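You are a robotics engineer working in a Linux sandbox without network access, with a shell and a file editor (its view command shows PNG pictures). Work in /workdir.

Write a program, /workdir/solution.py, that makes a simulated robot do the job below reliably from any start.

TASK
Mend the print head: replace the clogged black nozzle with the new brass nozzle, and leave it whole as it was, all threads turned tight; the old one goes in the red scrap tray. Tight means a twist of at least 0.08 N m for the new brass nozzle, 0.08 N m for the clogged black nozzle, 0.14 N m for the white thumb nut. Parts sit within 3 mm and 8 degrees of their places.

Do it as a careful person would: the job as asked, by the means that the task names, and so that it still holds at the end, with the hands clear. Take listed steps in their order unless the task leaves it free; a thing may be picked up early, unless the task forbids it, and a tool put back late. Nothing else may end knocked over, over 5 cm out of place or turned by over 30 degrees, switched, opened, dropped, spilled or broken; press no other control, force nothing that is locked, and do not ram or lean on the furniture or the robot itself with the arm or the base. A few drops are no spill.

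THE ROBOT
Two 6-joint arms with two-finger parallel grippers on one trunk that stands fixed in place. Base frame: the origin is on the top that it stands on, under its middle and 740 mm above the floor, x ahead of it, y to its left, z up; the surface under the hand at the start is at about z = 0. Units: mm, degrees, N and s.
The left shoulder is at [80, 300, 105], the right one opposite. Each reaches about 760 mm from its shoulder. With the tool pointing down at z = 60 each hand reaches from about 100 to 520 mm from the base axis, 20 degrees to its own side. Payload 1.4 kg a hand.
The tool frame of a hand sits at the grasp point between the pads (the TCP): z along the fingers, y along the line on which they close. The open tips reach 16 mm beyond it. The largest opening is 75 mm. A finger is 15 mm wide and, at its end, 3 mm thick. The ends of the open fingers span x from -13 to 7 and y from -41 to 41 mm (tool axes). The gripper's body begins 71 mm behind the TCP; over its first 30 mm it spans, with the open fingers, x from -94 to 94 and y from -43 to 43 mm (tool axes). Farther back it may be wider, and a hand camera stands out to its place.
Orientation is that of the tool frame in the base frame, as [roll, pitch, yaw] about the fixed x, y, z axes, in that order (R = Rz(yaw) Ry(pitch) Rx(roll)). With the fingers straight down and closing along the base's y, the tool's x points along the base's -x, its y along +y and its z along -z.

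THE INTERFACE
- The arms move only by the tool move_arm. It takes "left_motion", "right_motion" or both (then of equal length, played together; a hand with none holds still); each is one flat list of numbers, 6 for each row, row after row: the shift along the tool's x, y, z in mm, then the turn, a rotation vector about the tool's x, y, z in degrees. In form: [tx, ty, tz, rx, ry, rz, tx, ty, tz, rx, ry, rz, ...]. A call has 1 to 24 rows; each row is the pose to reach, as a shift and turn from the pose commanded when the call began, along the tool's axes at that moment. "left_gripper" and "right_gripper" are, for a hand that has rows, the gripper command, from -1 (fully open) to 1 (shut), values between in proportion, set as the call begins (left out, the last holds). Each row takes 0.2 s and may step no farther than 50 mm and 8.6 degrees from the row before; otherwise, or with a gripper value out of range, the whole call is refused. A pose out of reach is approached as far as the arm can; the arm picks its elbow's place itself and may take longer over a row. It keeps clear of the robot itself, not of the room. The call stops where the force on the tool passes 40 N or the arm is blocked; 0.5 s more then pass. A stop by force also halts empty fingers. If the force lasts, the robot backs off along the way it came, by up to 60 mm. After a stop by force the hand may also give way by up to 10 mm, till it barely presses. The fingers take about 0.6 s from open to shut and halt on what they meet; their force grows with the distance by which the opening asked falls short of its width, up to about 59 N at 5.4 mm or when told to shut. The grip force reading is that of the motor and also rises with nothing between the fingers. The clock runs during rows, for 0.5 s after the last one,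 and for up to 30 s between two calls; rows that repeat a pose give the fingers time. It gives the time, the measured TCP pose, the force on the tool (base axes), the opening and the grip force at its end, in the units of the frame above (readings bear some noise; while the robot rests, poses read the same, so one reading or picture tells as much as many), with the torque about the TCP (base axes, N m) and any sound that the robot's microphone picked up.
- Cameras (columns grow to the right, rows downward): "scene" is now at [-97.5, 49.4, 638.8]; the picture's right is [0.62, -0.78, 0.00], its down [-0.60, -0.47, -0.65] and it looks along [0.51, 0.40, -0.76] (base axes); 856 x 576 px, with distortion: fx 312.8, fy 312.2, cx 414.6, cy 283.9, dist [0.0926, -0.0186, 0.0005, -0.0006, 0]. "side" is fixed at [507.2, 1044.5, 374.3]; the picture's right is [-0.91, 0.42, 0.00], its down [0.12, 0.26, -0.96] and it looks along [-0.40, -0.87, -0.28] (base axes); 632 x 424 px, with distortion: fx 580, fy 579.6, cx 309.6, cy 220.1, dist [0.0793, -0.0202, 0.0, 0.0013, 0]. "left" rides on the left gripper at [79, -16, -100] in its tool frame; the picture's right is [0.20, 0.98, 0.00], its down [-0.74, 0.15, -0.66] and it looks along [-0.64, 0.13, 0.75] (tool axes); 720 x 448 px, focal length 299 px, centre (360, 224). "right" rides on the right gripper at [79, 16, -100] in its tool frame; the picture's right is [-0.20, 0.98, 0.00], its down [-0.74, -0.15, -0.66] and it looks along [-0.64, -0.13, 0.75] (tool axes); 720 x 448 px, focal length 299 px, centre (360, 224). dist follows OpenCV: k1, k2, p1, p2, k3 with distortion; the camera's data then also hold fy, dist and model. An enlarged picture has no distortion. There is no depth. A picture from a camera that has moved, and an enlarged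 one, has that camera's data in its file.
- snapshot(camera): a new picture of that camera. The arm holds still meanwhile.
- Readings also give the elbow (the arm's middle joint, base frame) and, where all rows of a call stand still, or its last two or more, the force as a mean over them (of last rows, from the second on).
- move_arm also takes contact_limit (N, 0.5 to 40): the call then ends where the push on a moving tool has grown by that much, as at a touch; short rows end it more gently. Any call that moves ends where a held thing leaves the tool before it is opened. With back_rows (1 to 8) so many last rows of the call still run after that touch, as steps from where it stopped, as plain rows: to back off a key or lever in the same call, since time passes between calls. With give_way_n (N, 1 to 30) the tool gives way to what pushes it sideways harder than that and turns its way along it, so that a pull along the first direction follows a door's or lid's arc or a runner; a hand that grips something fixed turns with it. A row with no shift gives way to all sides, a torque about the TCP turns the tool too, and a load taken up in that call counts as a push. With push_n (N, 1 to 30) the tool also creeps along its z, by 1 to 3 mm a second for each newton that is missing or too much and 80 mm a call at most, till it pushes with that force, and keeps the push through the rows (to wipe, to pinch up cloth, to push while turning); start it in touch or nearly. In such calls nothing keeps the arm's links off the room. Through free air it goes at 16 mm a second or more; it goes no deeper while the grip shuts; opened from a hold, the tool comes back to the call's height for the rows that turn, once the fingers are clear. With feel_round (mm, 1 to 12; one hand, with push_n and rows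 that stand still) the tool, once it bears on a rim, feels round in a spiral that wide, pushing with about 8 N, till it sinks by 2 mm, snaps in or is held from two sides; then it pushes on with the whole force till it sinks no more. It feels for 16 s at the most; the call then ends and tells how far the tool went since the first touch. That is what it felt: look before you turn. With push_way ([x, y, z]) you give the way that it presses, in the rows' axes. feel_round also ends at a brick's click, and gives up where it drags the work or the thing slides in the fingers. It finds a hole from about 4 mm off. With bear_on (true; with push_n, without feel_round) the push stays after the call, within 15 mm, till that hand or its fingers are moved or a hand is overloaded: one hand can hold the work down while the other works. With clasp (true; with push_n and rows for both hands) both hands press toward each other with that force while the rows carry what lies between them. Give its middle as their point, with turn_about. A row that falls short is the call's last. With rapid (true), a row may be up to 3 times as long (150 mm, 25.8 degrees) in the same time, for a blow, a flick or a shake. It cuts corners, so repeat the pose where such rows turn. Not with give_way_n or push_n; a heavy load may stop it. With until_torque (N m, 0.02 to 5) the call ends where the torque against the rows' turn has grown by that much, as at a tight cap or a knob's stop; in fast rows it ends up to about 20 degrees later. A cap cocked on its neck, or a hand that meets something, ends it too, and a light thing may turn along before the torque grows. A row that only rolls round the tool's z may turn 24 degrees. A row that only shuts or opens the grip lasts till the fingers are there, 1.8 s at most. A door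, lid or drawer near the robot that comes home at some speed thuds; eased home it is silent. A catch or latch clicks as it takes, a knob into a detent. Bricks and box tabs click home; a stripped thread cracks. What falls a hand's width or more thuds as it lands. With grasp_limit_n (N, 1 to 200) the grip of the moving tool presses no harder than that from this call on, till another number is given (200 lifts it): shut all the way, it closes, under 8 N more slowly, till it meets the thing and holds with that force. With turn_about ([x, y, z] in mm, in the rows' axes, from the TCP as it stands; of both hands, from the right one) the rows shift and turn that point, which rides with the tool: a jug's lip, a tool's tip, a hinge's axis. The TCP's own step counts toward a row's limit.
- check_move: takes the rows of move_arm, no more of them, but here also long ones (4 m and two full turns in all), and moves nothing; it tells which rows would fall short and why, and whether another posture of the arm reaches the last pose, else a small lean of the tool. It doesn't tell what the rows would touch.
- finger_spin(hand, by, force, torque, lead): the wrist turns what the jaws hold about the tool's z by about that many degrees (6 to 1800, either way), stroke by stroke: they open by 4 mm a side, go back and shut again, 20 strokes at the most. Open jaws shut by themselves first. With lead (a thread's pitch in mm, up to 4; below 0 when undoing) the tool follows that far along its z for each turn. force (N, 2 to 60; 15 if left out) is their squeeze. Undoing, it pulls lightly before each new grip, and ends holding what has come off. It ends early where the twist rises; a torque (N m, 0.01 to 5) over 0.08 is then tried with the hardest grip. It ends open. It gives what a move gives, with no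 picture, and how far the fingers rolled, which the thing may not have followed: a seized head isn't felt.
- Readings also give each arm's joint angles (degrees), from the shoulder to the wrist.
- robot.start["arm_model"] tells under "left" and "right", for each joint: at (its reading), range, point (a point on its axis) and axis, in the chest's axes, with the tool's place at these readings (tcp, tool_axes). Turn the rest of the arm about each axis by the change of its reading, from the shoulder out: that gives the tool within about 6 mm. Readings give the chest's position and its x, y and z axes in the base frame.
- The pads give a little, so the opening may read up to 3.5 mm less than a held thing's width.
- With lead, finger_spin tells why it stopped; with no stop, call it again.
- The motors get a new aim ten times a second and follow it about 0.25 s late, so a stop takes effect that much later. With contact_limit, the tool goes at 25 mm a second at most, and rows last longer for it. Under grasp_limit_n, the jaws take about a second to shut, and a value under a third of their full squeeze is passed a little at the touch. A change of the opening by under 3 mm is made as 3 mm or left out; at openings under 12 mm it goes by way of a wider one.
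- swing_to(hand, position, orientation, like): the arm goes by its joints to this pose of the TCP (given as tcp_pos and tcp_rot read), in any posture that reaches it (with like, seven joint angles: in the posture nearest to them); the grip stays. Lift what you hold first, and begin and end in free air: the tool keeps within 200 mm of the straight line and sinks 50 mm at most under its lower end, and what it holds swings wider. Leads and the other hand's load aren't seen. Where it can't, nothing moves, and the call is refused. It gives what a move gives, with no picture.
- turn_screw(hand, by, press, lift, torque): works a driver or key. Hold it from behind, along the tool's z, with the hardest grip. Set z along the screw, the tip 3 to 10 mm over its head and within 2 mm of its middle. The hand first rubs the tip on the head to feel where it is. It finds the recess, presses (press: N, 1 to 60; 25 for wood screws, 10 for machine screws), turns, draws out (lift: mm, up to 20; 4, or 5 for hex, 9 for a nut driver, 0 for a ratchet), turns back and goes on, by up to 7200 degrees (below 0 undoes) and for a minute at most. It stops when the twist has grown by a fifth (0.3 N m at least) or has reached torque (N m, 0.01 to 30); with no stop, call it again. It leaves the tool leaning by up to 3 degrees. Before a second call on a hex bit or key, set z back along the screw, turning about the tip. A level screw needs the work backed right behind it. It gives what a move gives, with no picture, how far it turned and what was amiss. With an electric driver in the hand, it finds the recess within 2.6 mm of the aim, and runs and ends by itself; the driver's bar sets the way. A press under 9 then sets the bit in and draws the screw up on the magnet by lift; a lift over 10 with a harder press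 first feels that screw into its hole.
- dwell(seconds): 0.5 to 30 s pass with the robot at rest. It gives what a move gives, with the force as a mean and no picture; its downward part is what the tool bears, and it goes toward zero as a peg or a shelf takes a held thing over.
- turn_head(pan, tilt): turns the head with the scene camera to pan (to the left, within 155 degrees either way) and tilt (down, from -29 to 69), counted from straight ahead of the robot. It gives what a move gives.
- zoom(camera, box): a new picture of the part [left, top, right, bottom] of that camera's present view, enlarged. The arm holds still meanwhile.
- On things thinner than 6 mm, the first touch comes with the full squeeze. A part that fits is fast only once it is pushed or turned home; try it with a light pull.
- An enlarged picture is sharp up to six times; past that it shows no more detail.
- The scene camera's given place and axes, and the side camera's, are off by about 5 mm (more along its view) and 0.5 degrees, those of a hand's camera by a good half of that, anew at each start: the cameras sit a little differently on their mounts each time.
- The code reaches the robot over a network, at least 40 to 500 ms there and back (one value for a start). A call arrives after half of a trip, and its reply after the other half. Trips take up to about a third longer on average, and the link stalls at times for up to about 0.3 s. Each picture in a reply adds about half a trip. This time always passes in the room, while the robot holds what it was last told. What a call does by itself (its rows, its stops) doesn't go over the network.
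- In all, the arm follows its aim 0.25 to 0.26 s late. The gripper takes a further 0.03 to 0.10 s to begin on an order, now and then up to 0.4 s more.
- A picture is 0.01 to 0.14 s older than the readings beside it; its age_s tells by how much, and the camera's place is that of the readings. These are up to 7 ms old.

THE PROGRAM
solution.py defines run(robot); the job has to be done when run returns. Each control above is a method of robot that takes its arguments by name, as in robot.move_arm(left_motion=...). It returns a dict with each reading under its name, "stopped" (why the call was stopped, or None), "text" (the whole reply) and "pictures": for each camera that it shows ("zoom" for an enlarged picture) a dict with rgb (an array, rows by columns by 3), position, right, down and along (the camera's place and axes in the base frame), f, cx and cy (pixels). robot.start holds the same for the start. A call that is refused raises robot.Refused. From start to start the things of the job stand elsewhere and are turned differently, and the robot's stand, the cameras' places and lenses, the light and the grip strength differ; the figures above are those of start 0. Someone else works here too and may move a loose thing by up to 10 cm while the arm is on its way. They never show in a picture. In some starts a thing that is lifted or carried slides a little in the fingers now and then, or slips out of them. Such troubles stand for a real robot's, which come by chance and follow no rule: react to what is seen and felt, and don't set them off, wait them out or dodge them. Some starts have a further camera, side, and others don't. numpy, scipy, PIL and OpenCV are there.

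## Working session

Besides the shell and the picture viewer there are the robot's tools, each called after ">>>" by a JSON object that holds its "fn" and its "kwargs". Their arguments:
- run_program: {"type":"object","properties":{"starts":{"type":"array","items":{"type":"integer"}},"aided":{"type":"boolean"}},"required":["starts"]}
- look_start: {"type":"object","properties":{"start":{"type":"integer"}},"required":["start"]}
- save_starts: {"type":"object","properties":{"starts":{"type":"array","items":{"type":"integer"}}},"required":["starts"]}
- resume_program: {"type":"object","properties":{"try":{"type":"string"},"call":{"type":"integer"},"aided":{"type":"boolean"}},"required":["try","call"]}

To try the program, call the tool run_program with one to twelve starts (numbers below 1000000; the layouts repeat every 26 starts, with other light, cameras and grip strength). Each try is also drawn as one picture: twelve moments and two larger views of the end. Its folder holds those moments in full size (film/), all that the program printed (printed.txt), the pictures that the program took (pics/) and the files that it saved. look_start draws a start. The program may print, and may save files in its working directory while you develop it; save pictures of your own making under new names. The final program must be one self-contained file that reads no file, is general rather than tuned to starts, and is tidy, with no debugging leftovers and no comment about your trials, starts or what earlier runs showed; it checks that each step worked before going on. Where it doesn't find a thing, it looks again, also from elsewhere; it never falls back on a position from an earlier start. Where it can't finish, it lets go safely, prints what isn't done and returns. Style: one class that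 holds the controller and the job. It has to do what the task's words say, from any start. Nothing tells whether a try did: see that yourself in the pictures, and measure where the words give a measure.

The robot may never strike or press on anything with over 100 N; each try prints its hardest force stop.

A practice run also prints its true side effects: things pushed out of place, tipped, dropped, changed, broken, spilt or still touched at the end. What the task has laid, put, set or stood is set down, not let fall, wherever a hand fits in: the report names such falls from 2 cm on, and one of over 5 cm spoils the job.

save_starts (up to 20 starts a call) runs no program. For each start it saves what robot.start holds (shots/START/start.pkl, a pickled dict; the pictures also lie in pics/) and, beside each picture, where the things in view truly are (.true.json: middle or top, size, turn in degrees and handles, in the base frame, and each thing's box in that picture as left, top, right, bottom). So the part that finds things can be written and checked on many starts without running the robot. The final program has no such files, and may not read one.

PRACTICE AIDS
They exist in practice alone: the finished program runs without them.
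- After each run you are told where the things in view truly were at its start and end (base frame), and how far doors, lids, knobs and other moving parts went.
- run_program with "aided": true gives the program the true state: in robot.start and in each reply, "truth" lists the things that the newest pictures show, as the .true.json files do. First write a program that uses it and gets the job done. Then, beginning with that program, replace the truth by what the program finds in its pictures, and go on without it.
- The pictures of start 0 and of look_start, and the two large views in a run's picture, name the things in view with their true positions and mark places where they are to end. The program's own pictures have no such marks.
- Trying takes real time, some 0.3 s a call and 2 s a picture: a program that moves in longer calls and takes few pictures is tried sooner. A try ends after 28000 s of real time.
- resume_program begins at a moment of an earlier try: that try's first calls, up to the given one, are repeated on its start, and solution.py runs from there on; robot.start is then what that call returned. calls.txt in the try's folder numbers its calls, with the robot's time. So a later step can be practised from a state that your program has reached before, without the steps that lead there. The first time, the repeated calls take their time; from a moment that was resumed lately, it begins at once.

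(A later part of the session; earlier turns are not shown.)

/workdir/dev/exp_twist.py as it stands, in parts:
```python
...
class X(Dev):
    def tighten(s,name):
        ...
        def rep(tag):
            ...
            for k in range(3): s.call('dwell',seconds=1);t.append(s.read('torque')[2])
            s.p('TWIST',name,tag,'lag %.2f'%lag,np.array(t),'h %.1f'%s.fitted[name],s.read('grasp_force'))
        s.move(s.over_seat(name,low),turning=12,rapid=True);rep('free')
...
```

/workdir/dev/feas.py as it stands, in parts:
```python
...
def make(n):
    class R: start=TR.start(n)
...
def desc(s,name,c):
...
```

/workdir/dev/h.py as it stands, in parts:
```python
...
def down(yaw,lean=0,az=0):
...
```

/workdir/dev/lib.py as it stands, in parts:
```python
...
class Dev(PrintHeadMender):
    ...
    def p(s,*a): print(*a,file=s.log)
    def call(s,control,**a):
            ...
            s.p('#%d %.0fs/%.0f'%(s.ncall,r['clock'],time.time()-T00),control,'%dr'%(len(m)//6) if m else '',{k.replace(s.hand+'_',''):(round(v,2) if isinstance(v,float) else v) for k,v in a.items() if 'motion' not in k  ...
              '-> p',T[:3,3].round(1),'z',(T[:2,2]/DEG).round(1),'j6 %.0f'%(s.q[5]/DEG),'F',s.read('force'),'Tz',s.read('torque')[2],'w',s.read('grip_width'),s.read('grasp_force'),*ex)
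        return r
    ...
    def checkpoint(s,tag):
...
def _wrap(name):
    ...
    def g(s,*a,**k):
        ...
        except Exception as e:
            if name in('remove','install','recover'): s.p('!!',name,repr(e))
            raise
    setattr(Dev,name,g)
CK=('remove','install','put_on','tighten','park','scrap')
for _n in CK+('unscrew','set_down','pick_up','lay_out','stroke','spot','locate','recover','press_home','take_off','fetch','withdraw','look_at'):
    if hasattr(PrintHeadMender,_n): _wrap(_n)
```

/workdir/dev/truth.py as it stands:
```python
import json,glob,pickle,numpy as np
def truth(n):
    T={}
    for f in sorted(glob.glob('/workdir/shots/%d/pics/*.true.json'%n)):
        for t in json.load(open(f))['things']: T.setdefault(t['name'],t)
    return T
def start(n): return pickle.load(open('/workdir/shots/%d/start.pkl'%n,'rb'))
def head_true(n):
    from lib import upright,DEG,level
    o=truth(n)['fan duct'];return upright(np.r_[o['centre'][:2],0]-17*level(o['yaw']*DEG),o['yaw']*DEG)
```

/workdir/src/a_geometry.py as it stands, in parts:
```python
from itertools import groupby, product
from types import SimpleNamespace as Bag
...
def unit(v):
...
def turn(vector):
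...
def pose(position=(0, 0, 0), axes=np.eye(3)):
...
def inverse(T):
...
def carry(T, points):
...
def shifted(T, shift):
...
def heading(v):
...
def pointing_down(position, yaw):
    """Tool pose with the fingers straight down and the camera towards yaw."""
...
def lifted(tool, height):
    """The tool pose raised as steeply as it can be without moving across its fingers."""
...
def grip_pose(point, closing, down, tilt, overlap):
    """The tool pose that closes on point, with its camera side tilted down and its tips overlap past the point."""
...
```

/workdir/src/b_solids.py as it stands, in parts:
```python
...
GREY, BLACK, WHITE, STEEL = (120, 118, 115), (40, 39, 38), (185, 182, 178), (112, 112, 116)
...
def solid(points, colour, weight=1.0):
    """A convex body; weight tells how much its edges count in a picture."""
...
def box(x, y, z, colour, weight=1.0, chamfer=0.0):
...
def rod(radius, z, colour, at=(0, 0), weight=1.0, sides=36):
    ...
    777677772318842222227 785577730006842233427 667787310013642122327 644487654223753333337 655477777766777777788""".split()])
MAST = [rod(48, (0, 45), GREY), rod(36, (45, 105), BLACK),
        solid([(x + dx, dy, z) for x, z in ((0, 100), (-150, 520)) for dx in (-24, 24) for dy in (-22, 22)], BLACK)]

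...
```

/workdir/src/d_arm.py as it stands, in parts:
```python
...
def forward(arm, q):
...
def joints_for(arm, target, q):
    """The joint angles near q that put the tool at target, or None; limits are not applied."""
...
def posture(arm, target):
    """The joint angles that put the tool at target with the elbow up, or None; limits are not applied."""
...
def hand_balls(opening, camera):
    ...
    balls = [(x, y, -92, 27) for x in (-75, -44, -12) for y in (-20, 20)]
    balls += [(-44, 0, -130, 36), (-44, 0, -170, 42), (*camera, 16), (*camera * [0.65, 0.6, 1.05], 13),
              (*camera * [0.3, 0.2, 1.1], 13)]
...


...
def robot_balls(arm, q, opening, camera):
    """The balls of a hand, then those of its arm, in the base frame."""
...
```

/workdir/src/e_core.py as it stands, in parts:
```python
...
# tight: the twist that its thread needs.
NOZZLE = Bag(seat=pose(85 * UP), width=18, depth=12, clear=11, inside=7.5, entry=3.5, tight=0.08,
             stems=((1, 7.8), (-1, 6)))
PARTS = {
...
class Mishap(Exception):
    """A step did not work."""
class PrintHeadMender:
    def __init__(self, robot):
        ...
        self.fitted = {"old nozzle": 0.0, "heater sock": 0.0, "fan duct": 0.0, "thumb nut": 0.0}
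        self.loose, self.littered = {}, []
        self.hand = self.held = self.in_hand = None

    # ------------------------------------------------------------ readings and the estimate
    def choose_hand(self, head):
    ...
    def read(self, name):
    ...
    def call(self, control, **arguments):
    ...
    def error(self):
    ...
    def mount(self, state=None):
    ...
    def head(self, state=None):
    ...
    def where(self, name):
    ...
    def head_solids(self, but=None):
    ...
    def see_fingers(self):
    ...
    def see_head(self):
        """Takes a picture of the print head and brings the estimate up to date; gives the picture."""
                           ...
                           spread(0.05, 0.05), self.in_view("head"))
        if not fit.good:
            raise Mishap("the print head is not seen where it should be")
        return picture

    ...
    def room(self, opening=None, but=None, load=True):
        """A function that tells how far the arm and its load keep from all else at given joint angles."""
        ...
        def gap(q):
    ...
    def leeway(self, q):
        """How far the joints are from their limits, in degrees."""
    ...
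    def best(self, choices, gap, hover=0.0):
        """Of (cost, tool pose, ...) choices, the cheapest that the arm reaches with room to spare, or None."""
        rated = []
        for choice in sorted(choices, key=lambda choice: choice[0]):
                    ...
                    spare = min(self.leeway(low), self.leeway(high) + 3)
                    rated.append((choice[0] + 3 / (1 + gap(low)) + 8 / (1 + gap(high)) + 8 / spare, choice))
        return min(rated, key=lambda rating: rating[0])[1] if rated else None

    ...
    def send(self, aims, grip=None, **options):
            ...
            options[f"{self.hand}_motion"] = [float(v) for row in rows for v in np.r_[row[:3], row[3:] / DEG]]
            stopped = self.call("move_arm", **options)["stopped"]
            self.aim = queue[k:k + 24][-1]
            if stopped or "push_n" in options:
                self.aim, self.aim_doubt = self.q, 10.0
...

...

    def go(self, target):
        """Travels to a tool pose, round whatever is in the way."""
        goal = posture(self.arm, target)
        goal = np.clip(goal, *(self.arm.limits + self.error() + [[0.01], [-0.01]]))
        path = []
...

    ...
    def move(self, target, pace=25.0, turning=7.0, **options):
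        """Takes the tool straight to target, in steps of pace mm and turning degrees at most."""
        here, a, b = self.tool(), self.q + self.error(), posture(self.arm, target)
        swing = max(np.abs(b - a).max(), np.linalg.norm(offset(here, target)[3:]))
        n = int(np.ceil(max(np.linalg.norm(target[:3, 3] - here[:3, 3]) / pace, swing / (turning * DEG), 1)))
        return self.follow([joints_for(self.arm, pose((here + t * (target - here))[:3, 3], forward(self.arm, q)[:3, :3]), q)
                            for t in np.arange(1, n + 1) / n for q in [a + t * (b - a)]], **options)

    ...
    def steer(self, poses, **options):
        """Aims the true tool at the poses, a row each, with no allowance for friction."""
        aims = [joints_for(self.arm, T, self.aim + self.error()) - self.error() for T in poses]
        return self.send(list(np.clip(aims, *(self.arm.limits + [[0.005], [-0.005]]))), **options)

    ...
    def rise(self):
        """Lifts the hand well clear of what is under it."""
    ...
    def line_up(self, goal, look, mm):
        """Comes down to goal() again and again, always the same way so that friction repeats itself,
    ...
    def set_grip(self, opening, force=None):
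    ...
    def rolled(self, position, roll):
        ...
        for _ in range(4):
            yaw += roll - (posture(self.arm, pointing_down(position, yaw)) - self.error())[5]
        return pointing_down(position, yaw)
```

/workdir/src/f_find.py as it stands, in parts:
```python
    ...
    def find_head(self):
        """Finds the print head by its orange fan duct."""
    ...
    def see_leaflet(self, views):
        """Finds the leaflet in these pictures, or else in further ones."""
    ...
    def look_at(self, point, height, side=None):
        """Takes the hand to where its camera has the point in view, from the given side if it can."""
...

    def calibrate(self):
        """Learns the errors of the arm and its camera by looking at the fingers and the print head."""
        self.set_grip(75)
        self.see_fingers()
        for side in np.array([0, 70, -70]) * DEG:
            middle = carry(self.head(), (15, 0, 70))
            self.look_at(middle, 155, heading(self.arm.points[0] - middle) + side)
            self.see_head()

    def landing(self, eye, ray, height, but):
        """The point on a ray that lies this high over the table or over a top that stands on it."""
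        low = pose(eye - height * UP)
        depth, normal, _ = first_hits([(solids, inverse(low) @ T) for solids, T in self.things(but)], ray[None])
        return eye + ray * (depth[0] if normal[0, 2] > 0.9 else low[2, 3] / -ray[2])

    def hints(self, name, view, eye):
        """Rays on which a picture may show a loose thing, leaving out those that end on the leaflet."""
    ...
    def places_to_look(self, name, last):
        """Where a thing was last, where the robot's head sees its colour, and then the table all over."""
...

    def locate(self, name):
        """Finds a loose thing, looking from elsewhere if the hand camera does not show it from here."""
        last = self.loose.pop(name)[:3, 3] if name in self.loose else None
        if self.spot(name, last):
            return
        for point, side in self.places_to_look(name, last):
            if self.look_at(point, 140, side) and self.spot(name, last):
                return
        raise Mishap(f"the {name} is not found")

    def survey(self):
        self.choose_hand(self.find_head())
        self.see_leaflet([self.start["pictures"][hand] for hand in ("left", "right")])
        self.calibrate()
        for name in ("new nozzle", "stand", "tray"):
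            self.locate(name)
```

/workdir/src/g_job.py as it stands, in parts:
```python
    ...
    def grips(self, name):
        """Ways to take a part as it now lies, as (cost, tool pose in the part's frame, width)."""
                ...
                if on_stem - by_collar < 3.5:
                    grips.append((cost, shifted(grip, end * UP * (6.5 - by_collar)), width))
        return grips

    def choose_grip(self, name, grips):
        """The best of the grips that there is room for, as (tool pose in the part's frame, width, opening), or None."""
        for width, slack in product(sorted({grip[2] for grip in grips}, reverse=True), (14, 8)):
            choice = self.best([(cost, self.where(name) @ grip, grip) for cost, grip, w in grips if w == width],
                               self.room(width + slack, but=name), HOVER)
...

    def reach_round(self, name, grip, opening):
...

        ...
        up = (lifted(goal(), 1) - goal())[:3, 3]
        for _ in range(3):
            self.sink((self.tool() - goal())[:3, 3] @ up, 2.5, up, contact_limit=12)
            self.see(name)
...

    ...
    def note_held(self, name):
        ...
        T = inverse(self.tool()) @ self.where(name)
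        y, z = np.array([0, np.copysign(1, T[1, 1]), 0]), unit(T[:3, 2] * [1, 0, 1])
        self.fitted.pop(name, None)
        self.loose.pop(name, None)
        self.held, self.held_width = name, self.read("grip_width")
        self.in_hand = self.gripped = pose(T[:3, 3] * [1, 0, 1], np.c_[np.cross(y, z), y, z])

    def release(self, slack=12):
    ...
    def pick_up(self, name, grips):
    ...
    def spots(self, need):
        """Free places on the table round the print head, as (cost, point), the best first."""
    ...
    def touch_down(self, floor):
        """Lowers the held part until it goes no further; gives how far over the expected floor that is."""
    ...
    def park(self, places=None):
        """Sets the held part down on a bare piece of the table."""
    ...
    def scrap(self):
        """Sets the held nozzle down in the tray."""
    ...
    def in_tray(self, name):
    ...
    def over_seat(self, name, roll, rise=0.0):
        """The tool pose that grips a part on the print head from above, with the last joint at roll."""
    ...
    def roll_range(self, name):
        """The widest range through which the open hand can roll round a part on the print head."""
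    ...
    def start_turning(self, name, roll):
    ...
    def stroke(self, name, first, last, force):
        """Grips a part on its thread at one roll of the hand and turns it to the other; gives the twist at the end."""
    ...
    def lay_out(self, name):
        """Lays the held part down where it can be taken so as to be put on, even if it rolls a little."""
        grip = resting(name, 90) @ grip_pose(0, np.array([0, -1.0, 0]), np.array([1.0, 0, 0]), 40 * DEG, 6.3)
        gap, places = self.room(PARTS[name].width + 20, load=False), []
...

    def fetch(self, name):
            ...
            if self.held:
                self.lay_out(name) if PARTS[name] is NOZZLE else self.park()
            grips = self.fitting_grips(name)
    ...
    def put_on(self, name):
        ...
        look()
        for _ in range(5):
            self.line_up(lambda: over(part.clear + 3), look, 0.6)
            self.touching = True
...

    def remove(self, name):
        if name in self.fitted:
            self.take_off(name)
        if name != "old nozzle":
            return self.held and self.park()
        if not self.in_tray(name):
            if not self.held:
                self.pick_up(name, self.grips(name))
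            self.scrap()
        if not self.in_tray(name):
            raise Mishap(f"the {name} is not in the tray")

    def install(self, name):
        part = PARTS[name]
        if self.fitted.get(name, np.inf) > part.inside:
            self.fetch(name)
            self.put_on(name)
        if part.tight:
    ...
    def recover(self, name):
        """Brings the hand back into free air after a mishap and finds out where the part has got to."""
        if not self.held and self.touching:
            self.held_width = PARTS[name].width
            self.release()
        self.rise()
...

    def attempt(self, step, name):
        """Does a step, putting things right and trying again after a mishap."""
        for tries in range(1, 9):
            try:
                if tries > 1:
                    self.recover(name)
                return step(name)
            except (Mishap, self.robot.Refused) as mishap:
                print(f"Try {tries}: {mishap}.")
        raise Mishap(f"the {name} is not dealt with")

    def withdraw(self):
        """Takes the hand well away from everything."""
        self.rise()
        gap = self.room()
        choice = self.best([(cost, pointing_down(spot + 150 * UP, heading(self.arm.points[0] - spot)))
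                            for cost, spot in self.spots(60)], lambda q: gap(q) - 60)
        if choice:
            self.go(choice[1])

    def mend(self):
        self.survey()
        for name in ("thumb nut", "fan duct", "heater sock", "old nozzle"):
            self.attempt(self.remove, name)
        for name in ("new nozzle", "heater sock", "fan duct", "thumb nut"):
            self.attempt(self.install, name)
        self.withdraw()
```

```bash
cd /workdir; cp -r src src_old2; python3 - <<'E'
import re
def sub(f,a,b,n=1):
    s=open('src/'+f).read();assert s.count(a)>=1,(f,a);open('src/'+f,'w').write(s.replace(a,b) if n==0 else s.replace(a,b,n))
sub('b_solids.py','''MAST = [rod(48, (0, 45), GREY), rod(36, (45, 105), BLACK),
        solid([(x + dx, dy, z) for x, z in ((0, 100), (-150, 520)) for dx in (-24, 24) for dy in (-22, 22)], BLACK)]''',
'''# The room that the robot's own fixed parts take: the mast of its head and the feet of its arms.
TRUNK = [rod(53, (0, 66), GREY), rod(39, (66, 105), BLACK),
         solid([(x + dx, dy, z) for x, z in ((0, 100), (-150, 520)) for dx in (-26, 26) for dy in (-24, 24)], BLACK),
         *[box((22, 98), (y - 102, y + 102), (0, 66), BLACK) for y in (-300, 300)]]''')
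sub('e_core.py','MAST','TRUNK',0);sub('g_job.py','MAST','TRUNK',0)
sub('d_arm.py','(*camera, 16), (*camera * [0.65, 0.6, 1.05], 13),','(*camera * [1.05, 1, 1.05], 23), (*camera * [0.65, 0.6, 1.05], 13),')
sub('e_core.py','self.loose, self.littered = {}, []','self.loose, self.littered, self.shunned = {}, [], []')
sub('e_core.py','''        """Of (cost, tool pose, ...) choices, the cheapest that the arm reaches with room to spare, or None."""''',
'''        """Of (cost, tool pose, ...) choices, the cheapest that the arm reaches with room to spare, or None.
        Postures like those in which the present step has gone wrong cost more."""''')
sub('e_core.py','''                    rated.append((choice[0] + 3 / (1 + gap(low)) + 8 / (1 + gap(high)) + 8 / spare, choice))''',
'''                    doubt = sum(3 * np.exp(-((low - q) ** 2).sum() / (35 * DEG) ** 2) for q in self.shunned)
                    rated.append((choice[0] + 3 / (1 + gap(low)) + 8 / (1 + gap(high)) + 8 / spare + doubt, choice))''')
sub('e_core.py','''            stopped = self.call("move_arm", **options)["stopped"]
            self.aim = queue[k:k + 24][-1]
            if stopped or "push_n" in options:''','''            reply = self.call("move_arm", **options)
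            stopped, self.aim = reply["stopped"] or "would meet the robot" in reply["text"], queue[k:k + 24][-1]
            if stopped:''')
E
cd dev; time python3 feas.py 0 1 2 3 4 5 6 7 8 9 10 11 12 > /tmp/f1.txt & cd /workdir/dev; python3 feas.py 13 14 15 16 17 18 19 20 21 22 23 24 25 > /tmp/f2.txt; wait; cat /tmp/f1.txt /tmp/f2.txt; grep -h -o "out of reach.*" /workdir/runs/0[23]*/log.txt | grep -o "(row [0-9]*: .*; short" | sed 's/row [0-9]*//' | sort | uniq -c
```

```text
0 [-105.  105.] w34/48 tilt0 lean0 w28/42 tilt0 lean0 [-105.  105.] | direct w18/32 tilt33 lean14 1s
1 [-105.  105.] w34/48 tilt0 lean0 w28/42 tilt0 lean0 [-105.  105.] | direct NONE | any w18/32 tilt0 lean0 1s
2 [-105.  105.] w34/48 tilt0 lean0 w28/42 tilt0 lean0 [-105.  105.] | direct NONE | any w18/32 tilt-5 lean0 1s
3 [-105.  105.] w34/48 tilt0 lean0 w28/42 tilt0 lean0 [-105.  105.] | direct w18/32 tilt38 lean14 1s
4 [-105.  105.] w34/48 tilt0 lean0 w28/42 tilt0 lean0 [-105.  105.] | direct w18/32 tilt38 lean-14 1s
5 [-105.  105.] w34/48 tilt0 lean0 w28/42 tilt0 lean0 [-105.  105.] | direct NONE | any w18/32 tilt0 lean0 1s
6 [-105.  105.] w34/48 tilt0 lean0 w28/42 tilt0 lean0 [-105.  105.] | direct w18/32 tilt39 lean0 1s
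7 [-5. 85.] w34/48 tilt12 lean0 w28/42 tilt0 lean0 [-105.  105.] | direct NONE | any w7.8/21.8 tilt-28 lean14 1s
8 [-105.  105.] w34/48 tilt0 lean0 w28/42 tilt0 lean0 [-105.  105.] | direct NONE | any w18/32 tilt10 lean0 1s
9 [-105.  105.] w34/48 tilt0 lean0 w28/42 tilt0 lean0 [-105.  105.] | direct NONE | any NONE 2s
10 [-105.  105.] w34/48 tilt0 lean0 w28/42 tilt0 lean0 [-105.  105.] | direct w18/32 tilt39 lean0 1s
11 [-105.  105.] w34/48 tilt0 lean0 w28/42 tilt0 lean0 [-105.  105.] | direct NONE | any w18/32 tilt0 lean0 1s
12 [-105.  105.] w34/48 tilt0 lean0 w28/42 tilt0 lean0 [-105.  105.] | direct NONE | any w18/32 tilt-8 lean0 1s
13 [-105.  105.] w34/48 tilt0 lean0 w28/42 tilt0 lean0 [-105.  105.] | direct NONE | any w18/32 tilt-9 lean14 1s
14 [-105.  105.] w34/48 tilt0 lean0 w28/42 tilt0 lean0 [-105.  105.] | direct w18/32 tilt39 lean0 1s
15 [-105.  105.] w34/48 tilt0 lean0 w28/42 tilt0 lean0 [-105.  105.] | direct NONE | any w18/32 tilt0 lean0 1s
16 [-105.  105.] w34/48 tilt0 lean0 w28/42 tilt0 lean0 [-105.  105.] | direct w18/32 tilt34 lean0 1s
17 [-105.  105.] w34/48 tilt0 lean0 w28/42 tilt0 lean0 [-105.  105.] | direct NONE | any w18/32 tilt-4 lean0 1s
18 [-105.  105.] w34/48 tilt0 lean0 w28/42 tilt0 lean0 [-105.  105.] | direct NONE | any w6/20 tilt0 lean0 1s
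19 [-105.  105.] w34/48 tilt0 lean0 w28/42 tilt0 lean0 [-105.  105.] | direct NONE | any w18/32 tilt0 lean0 1s
20 [-105.  105.] w34/48 tilt0 lean0 w28/42 tilt0 lean0 [-105.  105.] | direct NONE | any w18/32 tilt0 lean-14 1s
21 [-105.  105.] w34/48 tilt0 lean0 w28/42 tilt0 lean0 [-105.  105.] | direct w18/32 tilt34 lean0 1s
22 [-105.  105.] w34/48 tilt0 lean0 w28/42 tilt0 lean0 [-105.  105.] | direct w18/32 tilt39 lean0 1s
23 [-105.  105.] w34/48 tilt0 lean0 w28/42 tilt0 lean0 [-105.  105.] | direct NONE | any w18/32 tilt0 lean0 1s
24 [-105.  105.] w34/48 tilt0 lean0 w28/42 tilt0 lean0 [-105.  105.] | direct w18/32 tilt33 lean-14 1s
25 [-105.  105.] w34/48 tilt0 lean0 w28/42 tilt0 lean0 [-105.  105.] | direct NONE | any w18/32 tilt0 lean0 1s
      8 (: joint 4 at its end (1 is at the shoulder); short
     57 (: the arm would meet the robot's body; short
real	0m12.441s
user	0m11.787s
sys	0m0.184s
```

```bash
cd /workdir/dev; cat map.py; cat > t23.py <<'E'
from feas import *
os.chdir('/tmp')
n=int(sys.argv[1]);s=make(n);s.fitted.clear();name='new nozzle'
print({k:(T[:3,3].round(),round(heading(T[:3,2 if 'nozz' in k else 0])/DEG)) for k,T in s.loose.items()})
obs={k:(SHAPES[k],T) for k,T in s.loose.items() if k!=name};obs['head']=(s.head_solids(),s.head())
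for i,t in enumerate(TRUNK): obs['T%d'%i]=([t],np.eye(4))
out=[]
for cost,g,w in s.grips(name):
    T=s.where(name)@g;q=posture(s.arm,T)
    if s.leeway(q)<3: continue
    B=robot_balls(s.arm,q,w+8,s.mount()[:3,3]);B=np.delete(B,[len(B)-14,len(B)-13],0);r={}
    for k,(so,P) in obs.items():
        L=carry(inverse(P),B[:,:3]);G=np.min([(L@x.fence[:,:3].T+x.fence[:,3]).max(1)-B[:,3] for x in so],0);r[k]=(G.min().round(),int(G.argmin()))
    r['tab']=((B[:,2]-B[:,3]).min().round(),0)
    out.append((min(v[0] for v in r.values()),desc(s,name,(g,w,w+8)),T[:3,0].round(1),sorted(r.items(),key=lambda a:a[1])[:2]))
for o in sorted(out,key=lambda o:-o[0])[:14]: print(*o)
print(len(B))
E
python3 t23.py 9 | sed 's/np.float64//g'
```

```text
from feas import *
from mont import mont
os.chdir('/tmp');ims=[]
for n in (9,7,19,4,20,24):
    s=make(n);s.fitted={};im=np.full((400,600,3),235,np.uint8);f=lambda p:tuple(int(v) for v in (300+.7*carry(inverse(s.head()),p)[0],230-.7*carry(inverse(s.head()),p)[1]))
    for S,T in s.things()+[(MAST[:2],np.eye(4))]:
        for q in S: cv2.fillPoly(im,[cv2.convexHull(np.array([f(p) for p in carry(T,q.points)]))],[float(v) for v in np.exp(q.tone)-10])
    cv2.circle(im,f(s.arm.points[0]),30,(0,0,0),2);del s.loose['new nozzle']
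    grip=grip_pose(0,np.array([0,-1.,0]),np.array([1.,0,0]),40*DEG,6.3);gap=s.room(36,load=False)
    for k,(c,p) in enumerate(s.spots(30)):
        cv2.circle(im,f(p),2,(0,0,255),-1)
        for yaw in np.radians(range(0,360,30)):
            if s.best([(0,upright(p,yaw)@resting('new nozzle',90)@grip)],gap,HOVER): cv2.line(im,f(p),f(p+9*level(yaw)),(255,0,0),1)
    cv2.putText(im,str(n),(5,25),0,.8,(0,0,0),2);ims.append(im)
mont(ims,out='/workdir/v/b.png',cols=3)
{'tray': (array([313., 300.,   0.]), -147), 'stand': (array([30., 96.,  0.]), -130), 'leaflet': (array([351.,  41.,   0.]), -139), 'new nozzle': (array([82., 67.,  9.]), -118)}
-4.0 w6/14 tilt19 lean14 [ 0.5  0.8 -0.3] [('T4', ((-4.0), 8)), ('head', ((-0.0), 8))]
-4.0 w6/14 tilt28 lean14 [ 0.5  0.7 -0.5] [('T4', ((-4.0), 8)), ('head', ((-3.0), 9))]
-5.0 w18/26 tilt-4 lean-30 [0.5 0.9 0.1] [('leaflet', ((-5.0), 132)), ('T0', ((-4.0), 101))]
-6.0 w6/14 tilt33 lean14 [ 0.5  0.7 -0.6] [('head', ((-6.0), 10)), ('T4', ((1.0), 8))]
-8.0 w7.8/15.8 tilt-4 lean-30 [0.5 0.9 0.1] [('T0', ((-8.0), 101)), ('leaflet', ((-8.0), 131))]
-8.0 w7.8/15.8 tilt0 lean-29 [ 0.5  0.9 -0. ] [('leaflet', ((-8.0), 132)), ('T0', ((-2.0), 101))]
-8.0 w18/26 tilt19 lean14 [ 0.5  0.8 -0.3] [('T4', ((-8.0), 8)), ('head', ((-6.0), 8))]
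-8.0 w6/14 tilt24 lean14 [ 0.5  0.7 -0.4] [('T4', ((-8.0), 8)), ('head', ((-1.0), 9))]
-8.0 w18/26 tilt33 lean14 [ 0.5  0.7 -0.6] [('head', ((-8.0), 8)), ('T4', ((-5.0), 8))]
-9.0 w18/26 tilt33 lean29 [ 0.6  0.5 -0.6] [('T4', ((-9.0), 9)), ('head', ((-6.0), 8))]
-10.0 w18/26 tilt-8 lean-29 [0.5 0.8 0.2] [('T0', ((-10.0), 101)), ('leaflet', ((-10.0), 131))]
-10.0 w18/26 tilt4 lean-15 [ 0.4  0.9 -0.1] [('head', ((-10.0), 8)), ('T1', ((-8.0), 0))]
-10.0 w18/26 tilt28 lean14 [ 0.5  0.7 -0.5] [('T4', ((-10.0), 8)), ('head', ((-7.0), 9))]
-11.0 w6/14 tilt20 lean0 [ 0.4  0.8 -0.3] [('head', ((-11.0), 9)), ('tab', ((3.0), 0))]
133
```

```bash
cd /workdir/dev; cat > t24.py <<'E'
from feas import *
os.chdir('/tmp')
for n in map(int,sys.argv[1:]):
  s=make(n);s.fitted.clear();name='new nozzle';down=-s.where(name)[2,:3];print(n,down.round(2))
  for psi in (-30,-20,-10,0,10,20,30,90):
    out=[];w=33 if psi==90 else 18 if psi==0 else 20;gap=s.room(w+8,but=name)
    for side,tilt,lean in product((1,-1),np.arange(-30,46,5)*DEG,np.array([0,15,-15,30,-30] if psi!=90 else [0])*DEG):
        P=s.where(name);way=-UP;a=unit(P[:3,2]*[1,1,0]);c=turn(UP*psi*DEG)@np.cross(a,way)*side;R=turn(np.cross(c,way)*lean)
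        T=grip_pose(P[:3,3],R@c,R@way,tilt,6.3-9*abs(lean));q=posture(s.arm,T)
        if s.leeway(q)>3:
            h=joints_for(s.arm,lifted(T,25),q);out.append((round(min(gap(q),gap(h)),1),side,round(tilt/DEG),round(lean/DEG)))
    print(' ',psi,len([o for o in out if o[0]>-.5]),sorted(out)[::-1][:4])
E
python3 t24.py 9 7 18 | sed 's/np.float64//g'
```

```text
9 [ 1. -0. -0.]
  -30 10 [((2.6), 1, 30, 0), ((2.4), 1, 25, 0), ((1.1), 1, 40, 15), ((1.0), 1, 35, 15)]
  -20 2 [((0.7), 1, 25, 15), ((0.6), 1, 20, 15), ((-0.9), 1, 15, 15), ((-2.8), 1, 30, 15)]
  -10 0 [((-6.3), 1, 15, 15), ((-6.7), 1, 0, 30), ((-6.9), 1, 25, -30), ((-7.6), 1, 10, 15)]
  0 0 [((-8.0), 1, 20, -15), ((-8.2), 1, 35, -15), ((-9.7), 1, 5, 15), ((-10.3), 1, 30, -15)]
  10 0 [((-4.4), 1, 0, 15), ((-6.9), 1, 15, 0), ((-7.4), 1, 20, 0), ((-8.6), 1, -5, 15)]
  20 1 [((0.1), 1, 0, 15), ((-2.2), 1, -5, 15), ((-2.3), 1, 20, 0), ((-4.5), 1, -10, 15)]
  30 6 [((1.1), 1, 0, 15), ((0.8), 1, 15, 0), ((0.5), 1, 20, 15), ((0.4), 1, 15, 15)]
  90 8 [((2.8), 1, 0, 0), ((2.8), 1, -5, 0), ((2.4), 1, 25, 0), ((2.3), 1, 20, 0)]
7 [ 1. -0. -0.]
  -30 0 [((-3.9), 1, -25, -15), ((-4.2), 1, -15, -15), ((-4.5), 1, -10, -15), ((-4.6), 1, -5, -15)]
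  -20 0 [((-4.5), 1, -30, -15), ((-4.9), 1, -25, -15), ((-5.2), 1, -20, -15), ((-5.5), 1, -15, -15)]
  -10 0 [((-5.4), 1, -30, -15), ((-5.8), 1, -25, -15), ((-6.1), 1, -20, -15), ((-6.4), 1, -15, -15)]
  0 0 [((-5.0), 1, -30, -15), ((-5.3), 1, -25, -15), ((-5.6), 1, -20, -15), ((-5.8), 1, -15, -15)]
  10 0 [((-6.0), 1, -30, -30), ((-6.2), 1, -25, -15), ((-7.1), 1, -5, -15), ((-7.3), 1, 0, -15)]
  20 0 [((-5.5), 1, -25, -30), ((-6.9), 1, 30, -15), ((-6.9), 1, 25, -15), ((-6.9), 1, 20, -15)]
  30 0 [((-6.0), 1, -15, -30), ((-8.4), 1, -20, -30), ((-9.8), 1, 45, 0), ((-10.1), 1, 40, 0)]
  90 0 [((-5.3), 1, 35, 0), ((-6.2), 1, 30, 0), ((-6.3), 1, 40, 0), ((-7.3), 1, 25, 0)]
18 [ 1. -0. -0.]
  -30 0 [((-2.5), 1, 15, -30), ((-3.0), 1, 10, -30), ((-3.4), 1, 20, -30), ((-3.4), 1, 5, -30)]
  -20 0 [((-2.2), 1, 20, -30), ((-2.9), 1, 15, -30), ((-3.5), 1, 10, -30), ((-3.6), -1, 25, 30)]
  -10 0 [((-1.5), 1, 25, -30), ((-2.2), 1, 20, -30), ((-2.9), 1, 15, -30), ((-3.3), -1, 20, 30)]
  0 0 [((-1.1), 1, 20, -30), ((-1.6), -1, 0, 30), ((-1.9), -1, 20, 30), ((-1.9), -1, 15, 30)]
  10 0 [((-1.1), -1, 0, 30), ((-1.4), -1, 15, 30), ((-1.4), -1, 10, 30), ((-1.4), -1, 5, 30)]
  20 0 [((-0.7), -1, -10, 15), ((-0.8), -1, 0, 15), ((-0.8), -1, -5, 15), ((-1.3), -1, -10, 0)]
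  30 5 [((1.0), -1, -5, 0), ((0.9), -1, -10, 0), ((0.8), -1, -15, 0), ((0.2), -1, -10, 15)]
  90 0 [((-4.9), -1, -30, 0), ((-5.2), -1, -25, 0), ((-5.4), -1, -15, 0), ((-5.4), -1, -20, 0)]
```

```bash
cd /workdir; cat > dev/ed.py <<'E'
def sub(f,a,b,n=1):
    import glob
    f=glob.glob('/workdir/src/%s*'%f)[0];s=open(f).read();assert s.count(a)>=1,(f,a);assert n==0 or s.count(a)==1,('many',f,a)
    open(f,'w').write(s.replace(a,b))
def cut(f,a,b,new):
    "replace from a up to (not including) b"
    import glob
    f=glob.glob('/workdir/src/%s*'%f)[0];s=open(f).read();i=s.index(a);j=s.index(b,i+1) if b else len(s)
    open(f,'w').write(s[:i]+new+s[j:])
E
python3 - <<'E'
import sys;sys.path.insert(0,'dev');from ed import *
# end to end grip
sub('g','''                    grips.append((cost, shifted(grip, end * UP * (6.5 - by_collar)), width))
        return grips''','''                    grips.append((cost, shifted(grip, end * UP * (6.5 - by_collar)), width))
        if part is NOZZLE and abs(down[2]) < 0.2:
            grips += [(2 * abs(tilt), grip_pose(0, side * UP, unit(down * [1, 1, 0]), tilt, 6.3), part.length)
                      for side in (1, -1) for tilt in np.arange(-20, 31, 10) * DEG]
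        return grips''')
sub('g','''        """The best of the grips that there is room for, as (tool pose in the part's frame, width, opening), or None."""
        for width, slack in product(sorted({grip[2] for grip in grips}, reverse=True), (14, 8)):''',
'''        """The best of the grips that there is room for, as (tool pose in the part's frame, width, opening), or None."""
        widths = sorted({grip[2] for grip in grips}, key=lambda width: abs(width - PARTS[name].width))
        for width, slack in product(widths, (14, 8)):''')
sub('g','''        y, z = np.array([0, np.copysign(1, T[1, 1]), 0]), unit(T[:3, 2] * [1, 0, 1])
''','''        y, z = np.array([0, np.copysign(1, T[1, 1]), 0]), unit(T[:3, 2] * [1, 0, 1])
        if abs(T[1, 2]) > 0.7:
            y, z = np.array([1.0, 0, 0]), np.array([0, np.sign(T[1, 2]), 0])
''')
sub('e','''tight=0.08,
             stems=((1, 7.8), (-1, 6)))''','''tight=0.08,
             stems=((1, 7.8), (-1, 6)), length=33)''')
# IK failures
sub('e','''    def go(self, target):
        """Travels to a tool pose, round whatever is in the way."""
        goal = posture(self.arm, target)
        goal = np.clip(goal, *(self.arm.limits + self.error() + [[0.01], [-0.01]]))''','''    def joints(self, target, near=None):
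        """The true joint angles for a tool pose."""
        q = posture(self.arm, target) if near is None else joints_for(self.arm, target, near)
        if q is None:
            raise Mishap("a pose is out of the arm's reach")
        return q

    def go(self, target):
        """Travels to a tool pose, round whatever is in the way."""
        goal = np.clip(self.joints(target), *(self.arm.limits + self.error() + [[0.01], [-0.01]]))''')
sub('e','self.q + self.error(), posture(self.arm, target)','self.q + self.error(), self.joints(target)')
sub('e','[joints_for(self.arm, pose((here + t * (target - here))[:3, 3], forward(self.arm, q)[:3, :3]), q)','[self.joints(pose((here + t * (target - here))[:3, 3], forward(self.arm, q)[:3, :3]), q)')
sub('e','[joints_for(self.arm, T, self.aim + self.error()) - self.error() for T in poses]','[self.joints(T, self.aim + self.error()) - self.error() for T in poses]')
sub('e','(posture(self.arm, pointing_down(position, yaw)) - self.error())[5]','(self.joints(pointing_down(position, yaw)) - self.error())[5]')
sub('e','''        if not fit.good:
            raise Mishap("the print head''','''        if not fit.good:
            self.cov[BIAS, BIAS] += np.eye(6) * (0.7 * DEG) ** 2
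            raise Mishap("the print head''')
sub('e','''        self.hand = self.held = self.in_hand = None
''','''        self.hand = self.held = self.in_hand = self.gripped = None
        self.held_width = 0.0
        self.troubles = (Mishap, robot.Refused, np.linalg.LinAlgError)
''')
# finding
cut('f','    def calibrate(self):','    def landing','''    def calibrate(self):
        """Learns the errors of the arm and its camera by looking at the fingers and, from three sides, the print head."""
        self.set_grip(75)
        self.see_fingers()
        views = 0
        for side in np.array([0, 70, -70, 35, -35, 105, -105, 0]) * DEG:
            middle = carry(self.head(), (15, 0, 70))
            with suppress(*self.troubles):
                if self.look_at(middle, 155, heading(self.arm.points[0] - middle) + side):
                    self.see_head()
                    views += 1
            if views == 3:
                return
        raise Mishap("the hand camera does not show the print head")

''')
cut('f','    def locate(self, name):',None,'''    def locate(self, name):
        """Finds a loose thing, looking from elsewhere if the hand camera does not show it from here."""
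        before = self.loose.pop(name, None)
        last = None if before is None else before[:3, 3]
        if self.spot(name, last):
            return
        for point, side in self.places_to_look(name, last):
            with suppress(*self.troubles):
                if self.look_at(point, 140, side) and self.spot(name, last):
                    return
        if before is not None:
            self.loose[name] = before
        raise Mishap(f"the {name} is not found")

    def survey(self):
        """Finds all that the job needs, and what the hand has to keep clear of."""
        self.choose_hand(self.find_head())
        self.see_leaflet([self.start["pictures"][hand] for hand in ("left", "right")])
        self.calibrate()
        self.locate("new nozzle")
        with suppress(Mishap):
            self.locate("stand")
        self.locate("tray")
''')
sub('a','from itertools import','from contextlib import suppress\nfrom itertools import')
cut('g','    def remove(self, name):','    def install','''    def remove(self, name):
        """Takes a part off the print head and, unless it is the nozzle, lays it aside."""
        if name in self.fitted:
            self.take_off(name)
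        if self.held and PARTS[name] is not NOZZLE:
            self.park()

    def discard(self, name):
        """Sees to it that a part lies in the tray."""
        if not self.in_tray(name):
            if not self.held:
                self.pick_up(name, self.grips(name))
            self.scrap()
        if not self.in_tray(name):
            raise Mishap(f"the {name} is not in the tray")

''')
sub('g','''    def install(self, name):
''','''    def install(self, name):
        """Puts a part on the print head, makes it fast and checks that it sits home."""
''')
cut('g','    def attempt(self, step, name):',None,'''    def attempt(self, step, name):
        """Does a step, putting things right and trying again after a mishap; tells whether it is done."""
        self.shunned = []
        for tries in range(1, 9):
            try:
                if tries > 1:
                    self.recover(name)
                if tries in (4, 7) and step == self.install and self.held:
                    self.lay_out(name)
                step(name)
                return True
            except self.troubles as trouble:
                print(f"Try {tries} to {step.__name__} the {name}: {trouble}.")
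                self.shunned.append(self.q + self.error())
        self.let_go()
        return False

    def let_go(self):
        """Frees the hand: what it holds goes on a bare piece of the table, or else straight down."""
        for _ in range(4):
            with suppress(*self.troubles):
                if self.held:
                    self.rise()
                    self.park()
        with suppress(*self.troubles):
            if self.held:
                self.touch_down(0)
            self.release()
            self.rise()

    def withdraw(self):
        """Takes the hand well away from everything."""
        self.rise()
        gap = self.room()
        choice = self.best([(cost, pointing_down(spot + 150 * UP, heading(self.arm.points[0] - spot)))
                            for cost, spot in self.spots(60)], lambda q: gap(q) - 60)
        if choice:
            self.go(choice[1])

    def mend(self):
        """Does the whole job and prints how it went."""
        steps = [(self.remove, name) for name in ("thumb nut", "fan duct", "heater sock", "old nozzle")]
        steps += [(self.discard, "old nozzle")]
        steps += [(self.install, name) for name in ("new nozzle", "heater sock", "fan duct", "thumb nut")]
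        try:
            self.survey()
            for step, name in list(steps):
                if self.attempt(step, name):
                    steps.remove((step, name))
                elif step != self.discard:
                    break
        except self.troubles as trouble:
            print(f"Giving up: {trouble}.")
        if self.hand:
            with suppress(*self.troubles):
                self.withdraw()
        undone = ", ".join(f"{step.__name__} the {name}" for step, name in steps)
        print(f"Not done: {undone}." if steps else "The print head is mended and the old nozzle lies in the tray.")


def run(robot):
    PrintHeadMender(robot).mend()
''')
sub('g','''        """Lays the held part down where it can be taken so as to be put on, even if it rolls a little."""
''','''        """Lays the held part down; a nozzle where it can be taken so as to be put on, even if it rolls a little."""
        if PARTS[name] is not NOZZLE:
            return self.park()
''')
sub('g','self.lay_out(name) if PARTS[name] is NOZZLE else self.park()','self.lay_out(name)')
sub('g','''        for _ in range(5):
            self.line_up(lambda: over''','''        for _ in range(3):
            self.line_up(lambda: over''')
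sub('g','''        if not self.held and self.touching:
            self.held_width = PARTS[name].width
            self.release()''','''        if not self.held and self.touching:
            self.held_width = PARTS[name].width
            self.release(8)''')
E
python3 - <<'E'
s=open('/workdir/dev/lib.py').read()
s=s.replace("    setattr(Dev,name,g)","    g.__name__=name;setattr(Dev,name,g)").replace("if name in('remove','install','recover')","if name in('remove','install','recover','discard')").replace("CK+('unscrew',","CK+('discard','unscrew',")
open('/workdir/dev/lib.py','w').write(s)
E
cat > solution.py <<'E'
import sys;sys.path.insert(0,'/workdir/dev')
from lib import *
import traceback
class X(Dev):
    def tighten(s,name):
        Dev.tighten(s,name)
        low,high=s.roll_range(name);s.start_turning(name,low+50*DEG)
        def rep(tag):
            lag=(s.q[5]-s.aim[5])/DEG;t=[s.read('torque')[2]]
            for k in range(3): s.call('dwell',seconds=1);t.append(s.read('torque')[2])
            s.p('TWIST',name,tag,'lag %.2f'%lag,np.array(t),'h %.1f'%s.fitted[name],s.read('grasp_force'))
        s.move(s.over_seat(name,low),turning=12,rapid=True);rep('free-')
        s.move(s.over_seat(name,low+50*DEG),turning=12,rapid=True);rep('free+')
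        for f in (10,14,18,22,26,30,36):
            s.stroke(name,low,low+40*DEG,f);rep('undo%d'%f)
        for f in (30,30,30,30,30,40,40,50,200,200,200,30):
            s.stroke(name,low+70*DEG,low,f);rep(f)
        s.set_grip(PARTS[name].width+13);s.rise()
def run(robot):
    n=int(os.getcwd().split('start')[-1]);s=X(robot)
    try: s.mend();s.checkpoint('done')
    except Exception: s.p(traceback.format_exc());print(traceback.format_exc()[-300:])
E
cd dev; python3 feas.py 9 7 18
```

```text
Traceback (most recent call last):
  File "/workdir/dev/feas.py", line 12, in <module>
    s=make(n);o=[n];t=time.time()
  File "/workdir/dev/feas.py", line 5, in make
    s=Dev(R);s.choose_hand(TR.head_true(n));s.cheat(n);return s
  File "/workdir/dev/lib.py", line 19, in __init__
    super().__init__(robot)
    ~~~~~~~~~~~~~~~~^^^^^^^
  File "ALL", line 587, in __init__
    self.troubles = (Mishap, robot.Refused, np.linalg.LinAlgError)
                             ^^^^^^^^^^^^^
AttributeError: type object 'R' has no attribute 'Refused'
```

>>> {"fn": "run_program", "kwargs": {"starts": [9,19]}}

```text
start 9: the program ran to its end; ended at 1435 s after 891 calls; force stops 0; side effects: none; picture: runs/033_start9/film.png
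truly, at the start (base frame, mm): fan duct middle [146.0, 175.0, 90.0], turned -135.0 degrees; new brass nozzle middle [82.0, 67.0, 9.0], turned -118.0 degrees; heater sock middle [158.0, 187.0, 80.0], turned -135.0 degrees; white thumb nut middle [128.0, 158.0, 105.0], turned -135.0 degrees; clogged black nozzle middle [158.0, 187.0, 86.0], turned -135.0 degrees; red scrap tray inside top [313.0, 300.0, 4.0], turned -147.0 degrees; red scrap tray middle [313.0, 300.0, 14.0], turned -147.0 degrees; print head leaflet middle [351.0, 41.0, 133.0], turned -139.0 degrees; brass brush middle [52.0, -505.0, 9.0], turned -123.0 degrees; nozzle stand middle [30.0, 96.0, 9.0], turned -130.0 degrees
truly, at the end (base frame, mm): fan duct middle [145.0, 176.0, 90.0], turned -134.0 degrees; new brass nozzle middle [158.0, 187.0, 86.0], turned 51.0 degrees; heater sock middle [158.0, 187.0, 80.0], turned 171.0 degrees; white thumb nut middle [128.0, 158.0, 105.0], turned 59.0 degrees; clogged black nozzle middle [306.0, 303.0, 13.0], turned -146.0 degrees; red scrap tray inside top [315.0, 297.0, 4.0], turned -146.0 degrees; nozzle stand middle [30.0, 96.0, 9.0], turned -130.0 degrees; print head leaflet middle [351.0, 41.0, 133.0], turned -139.0 degrees; red scrap tray middle [315.0, 297.0, 14.0], turned -146.0 degrees; brass brush middle [52.0, -505.0, 9.0], turned -123.0 degrees
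The print head is mended and the old nozzle lies in the tray.

start 19: the program ran to its end; ended at 1475 s after 887 calls; force stops 0; side effects: none; picture: runs/033_start19/film.png
truly, at the start (base frame, mm): fan duct middle [178.0, -208.0, 90.0], turned -45.0 degrees; new brass nozzle middle [252.0, -421.0, 9.0], turned -33.0 degrees; heater sock middle [166.0, -196.0, 80.0], turned -45.0 degrees; white thumb nut middle [196.0, -226.0, 105.0], turned -45.0 degrees; clogged black nozzle middle [166.0, -196.0, 86.0], turned -45.0 degrees; red scrap tray inside top [102.0, 115.0, 4.0], turned -83.0 degrees; nozzle stand middle [303.0, -349.0, 9.0], turned -62.0 degrees; print head leaflet middle [364.0, -135.0, 133.0], turned -46.0 degrees; red scrap tray middle [102.0, 115.0, 14.0], turned -83.0 degrees; mug middle [38.0, 505.0, 48.0], turned 155.0 degrees
truly, at the end (base frame, mm): fan duct middle [177.0, -209.0, 90.0], turned -43.0 degrees; new brass nozzle middle [166.0, -196.0, 86.0], turned 158.0 degrees; heater sock middle [166.0, -196.0, 80.0], turned 174.0 degrees; white thumb nut middle [196.0, -226.0, 104.0], turned 171.0 degrees; clogged black nozzle middle [113.0, 114.0, 13.0], turned 20.0 degrees; red scrap tray inside top [101.0, 121.0, 4.0], turned -83.0 degrees; print head leaflet middle [364.0, -135.0, 133.0], turned -46.0 degrees; nozzle stand middle [303.0, -349.0, 9.0], turned -62.0 degrees; red scrap tray middle [101.0, 121.0, 14.0], turned -83.0 degrees; mug middle [38.0, 505.0, 48.0], turned 155.0 degrees
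Try 1 to install the heater sock: the heater sock is no longer where it was.
The print head is mended and the old nozzle lies in the tray.
```

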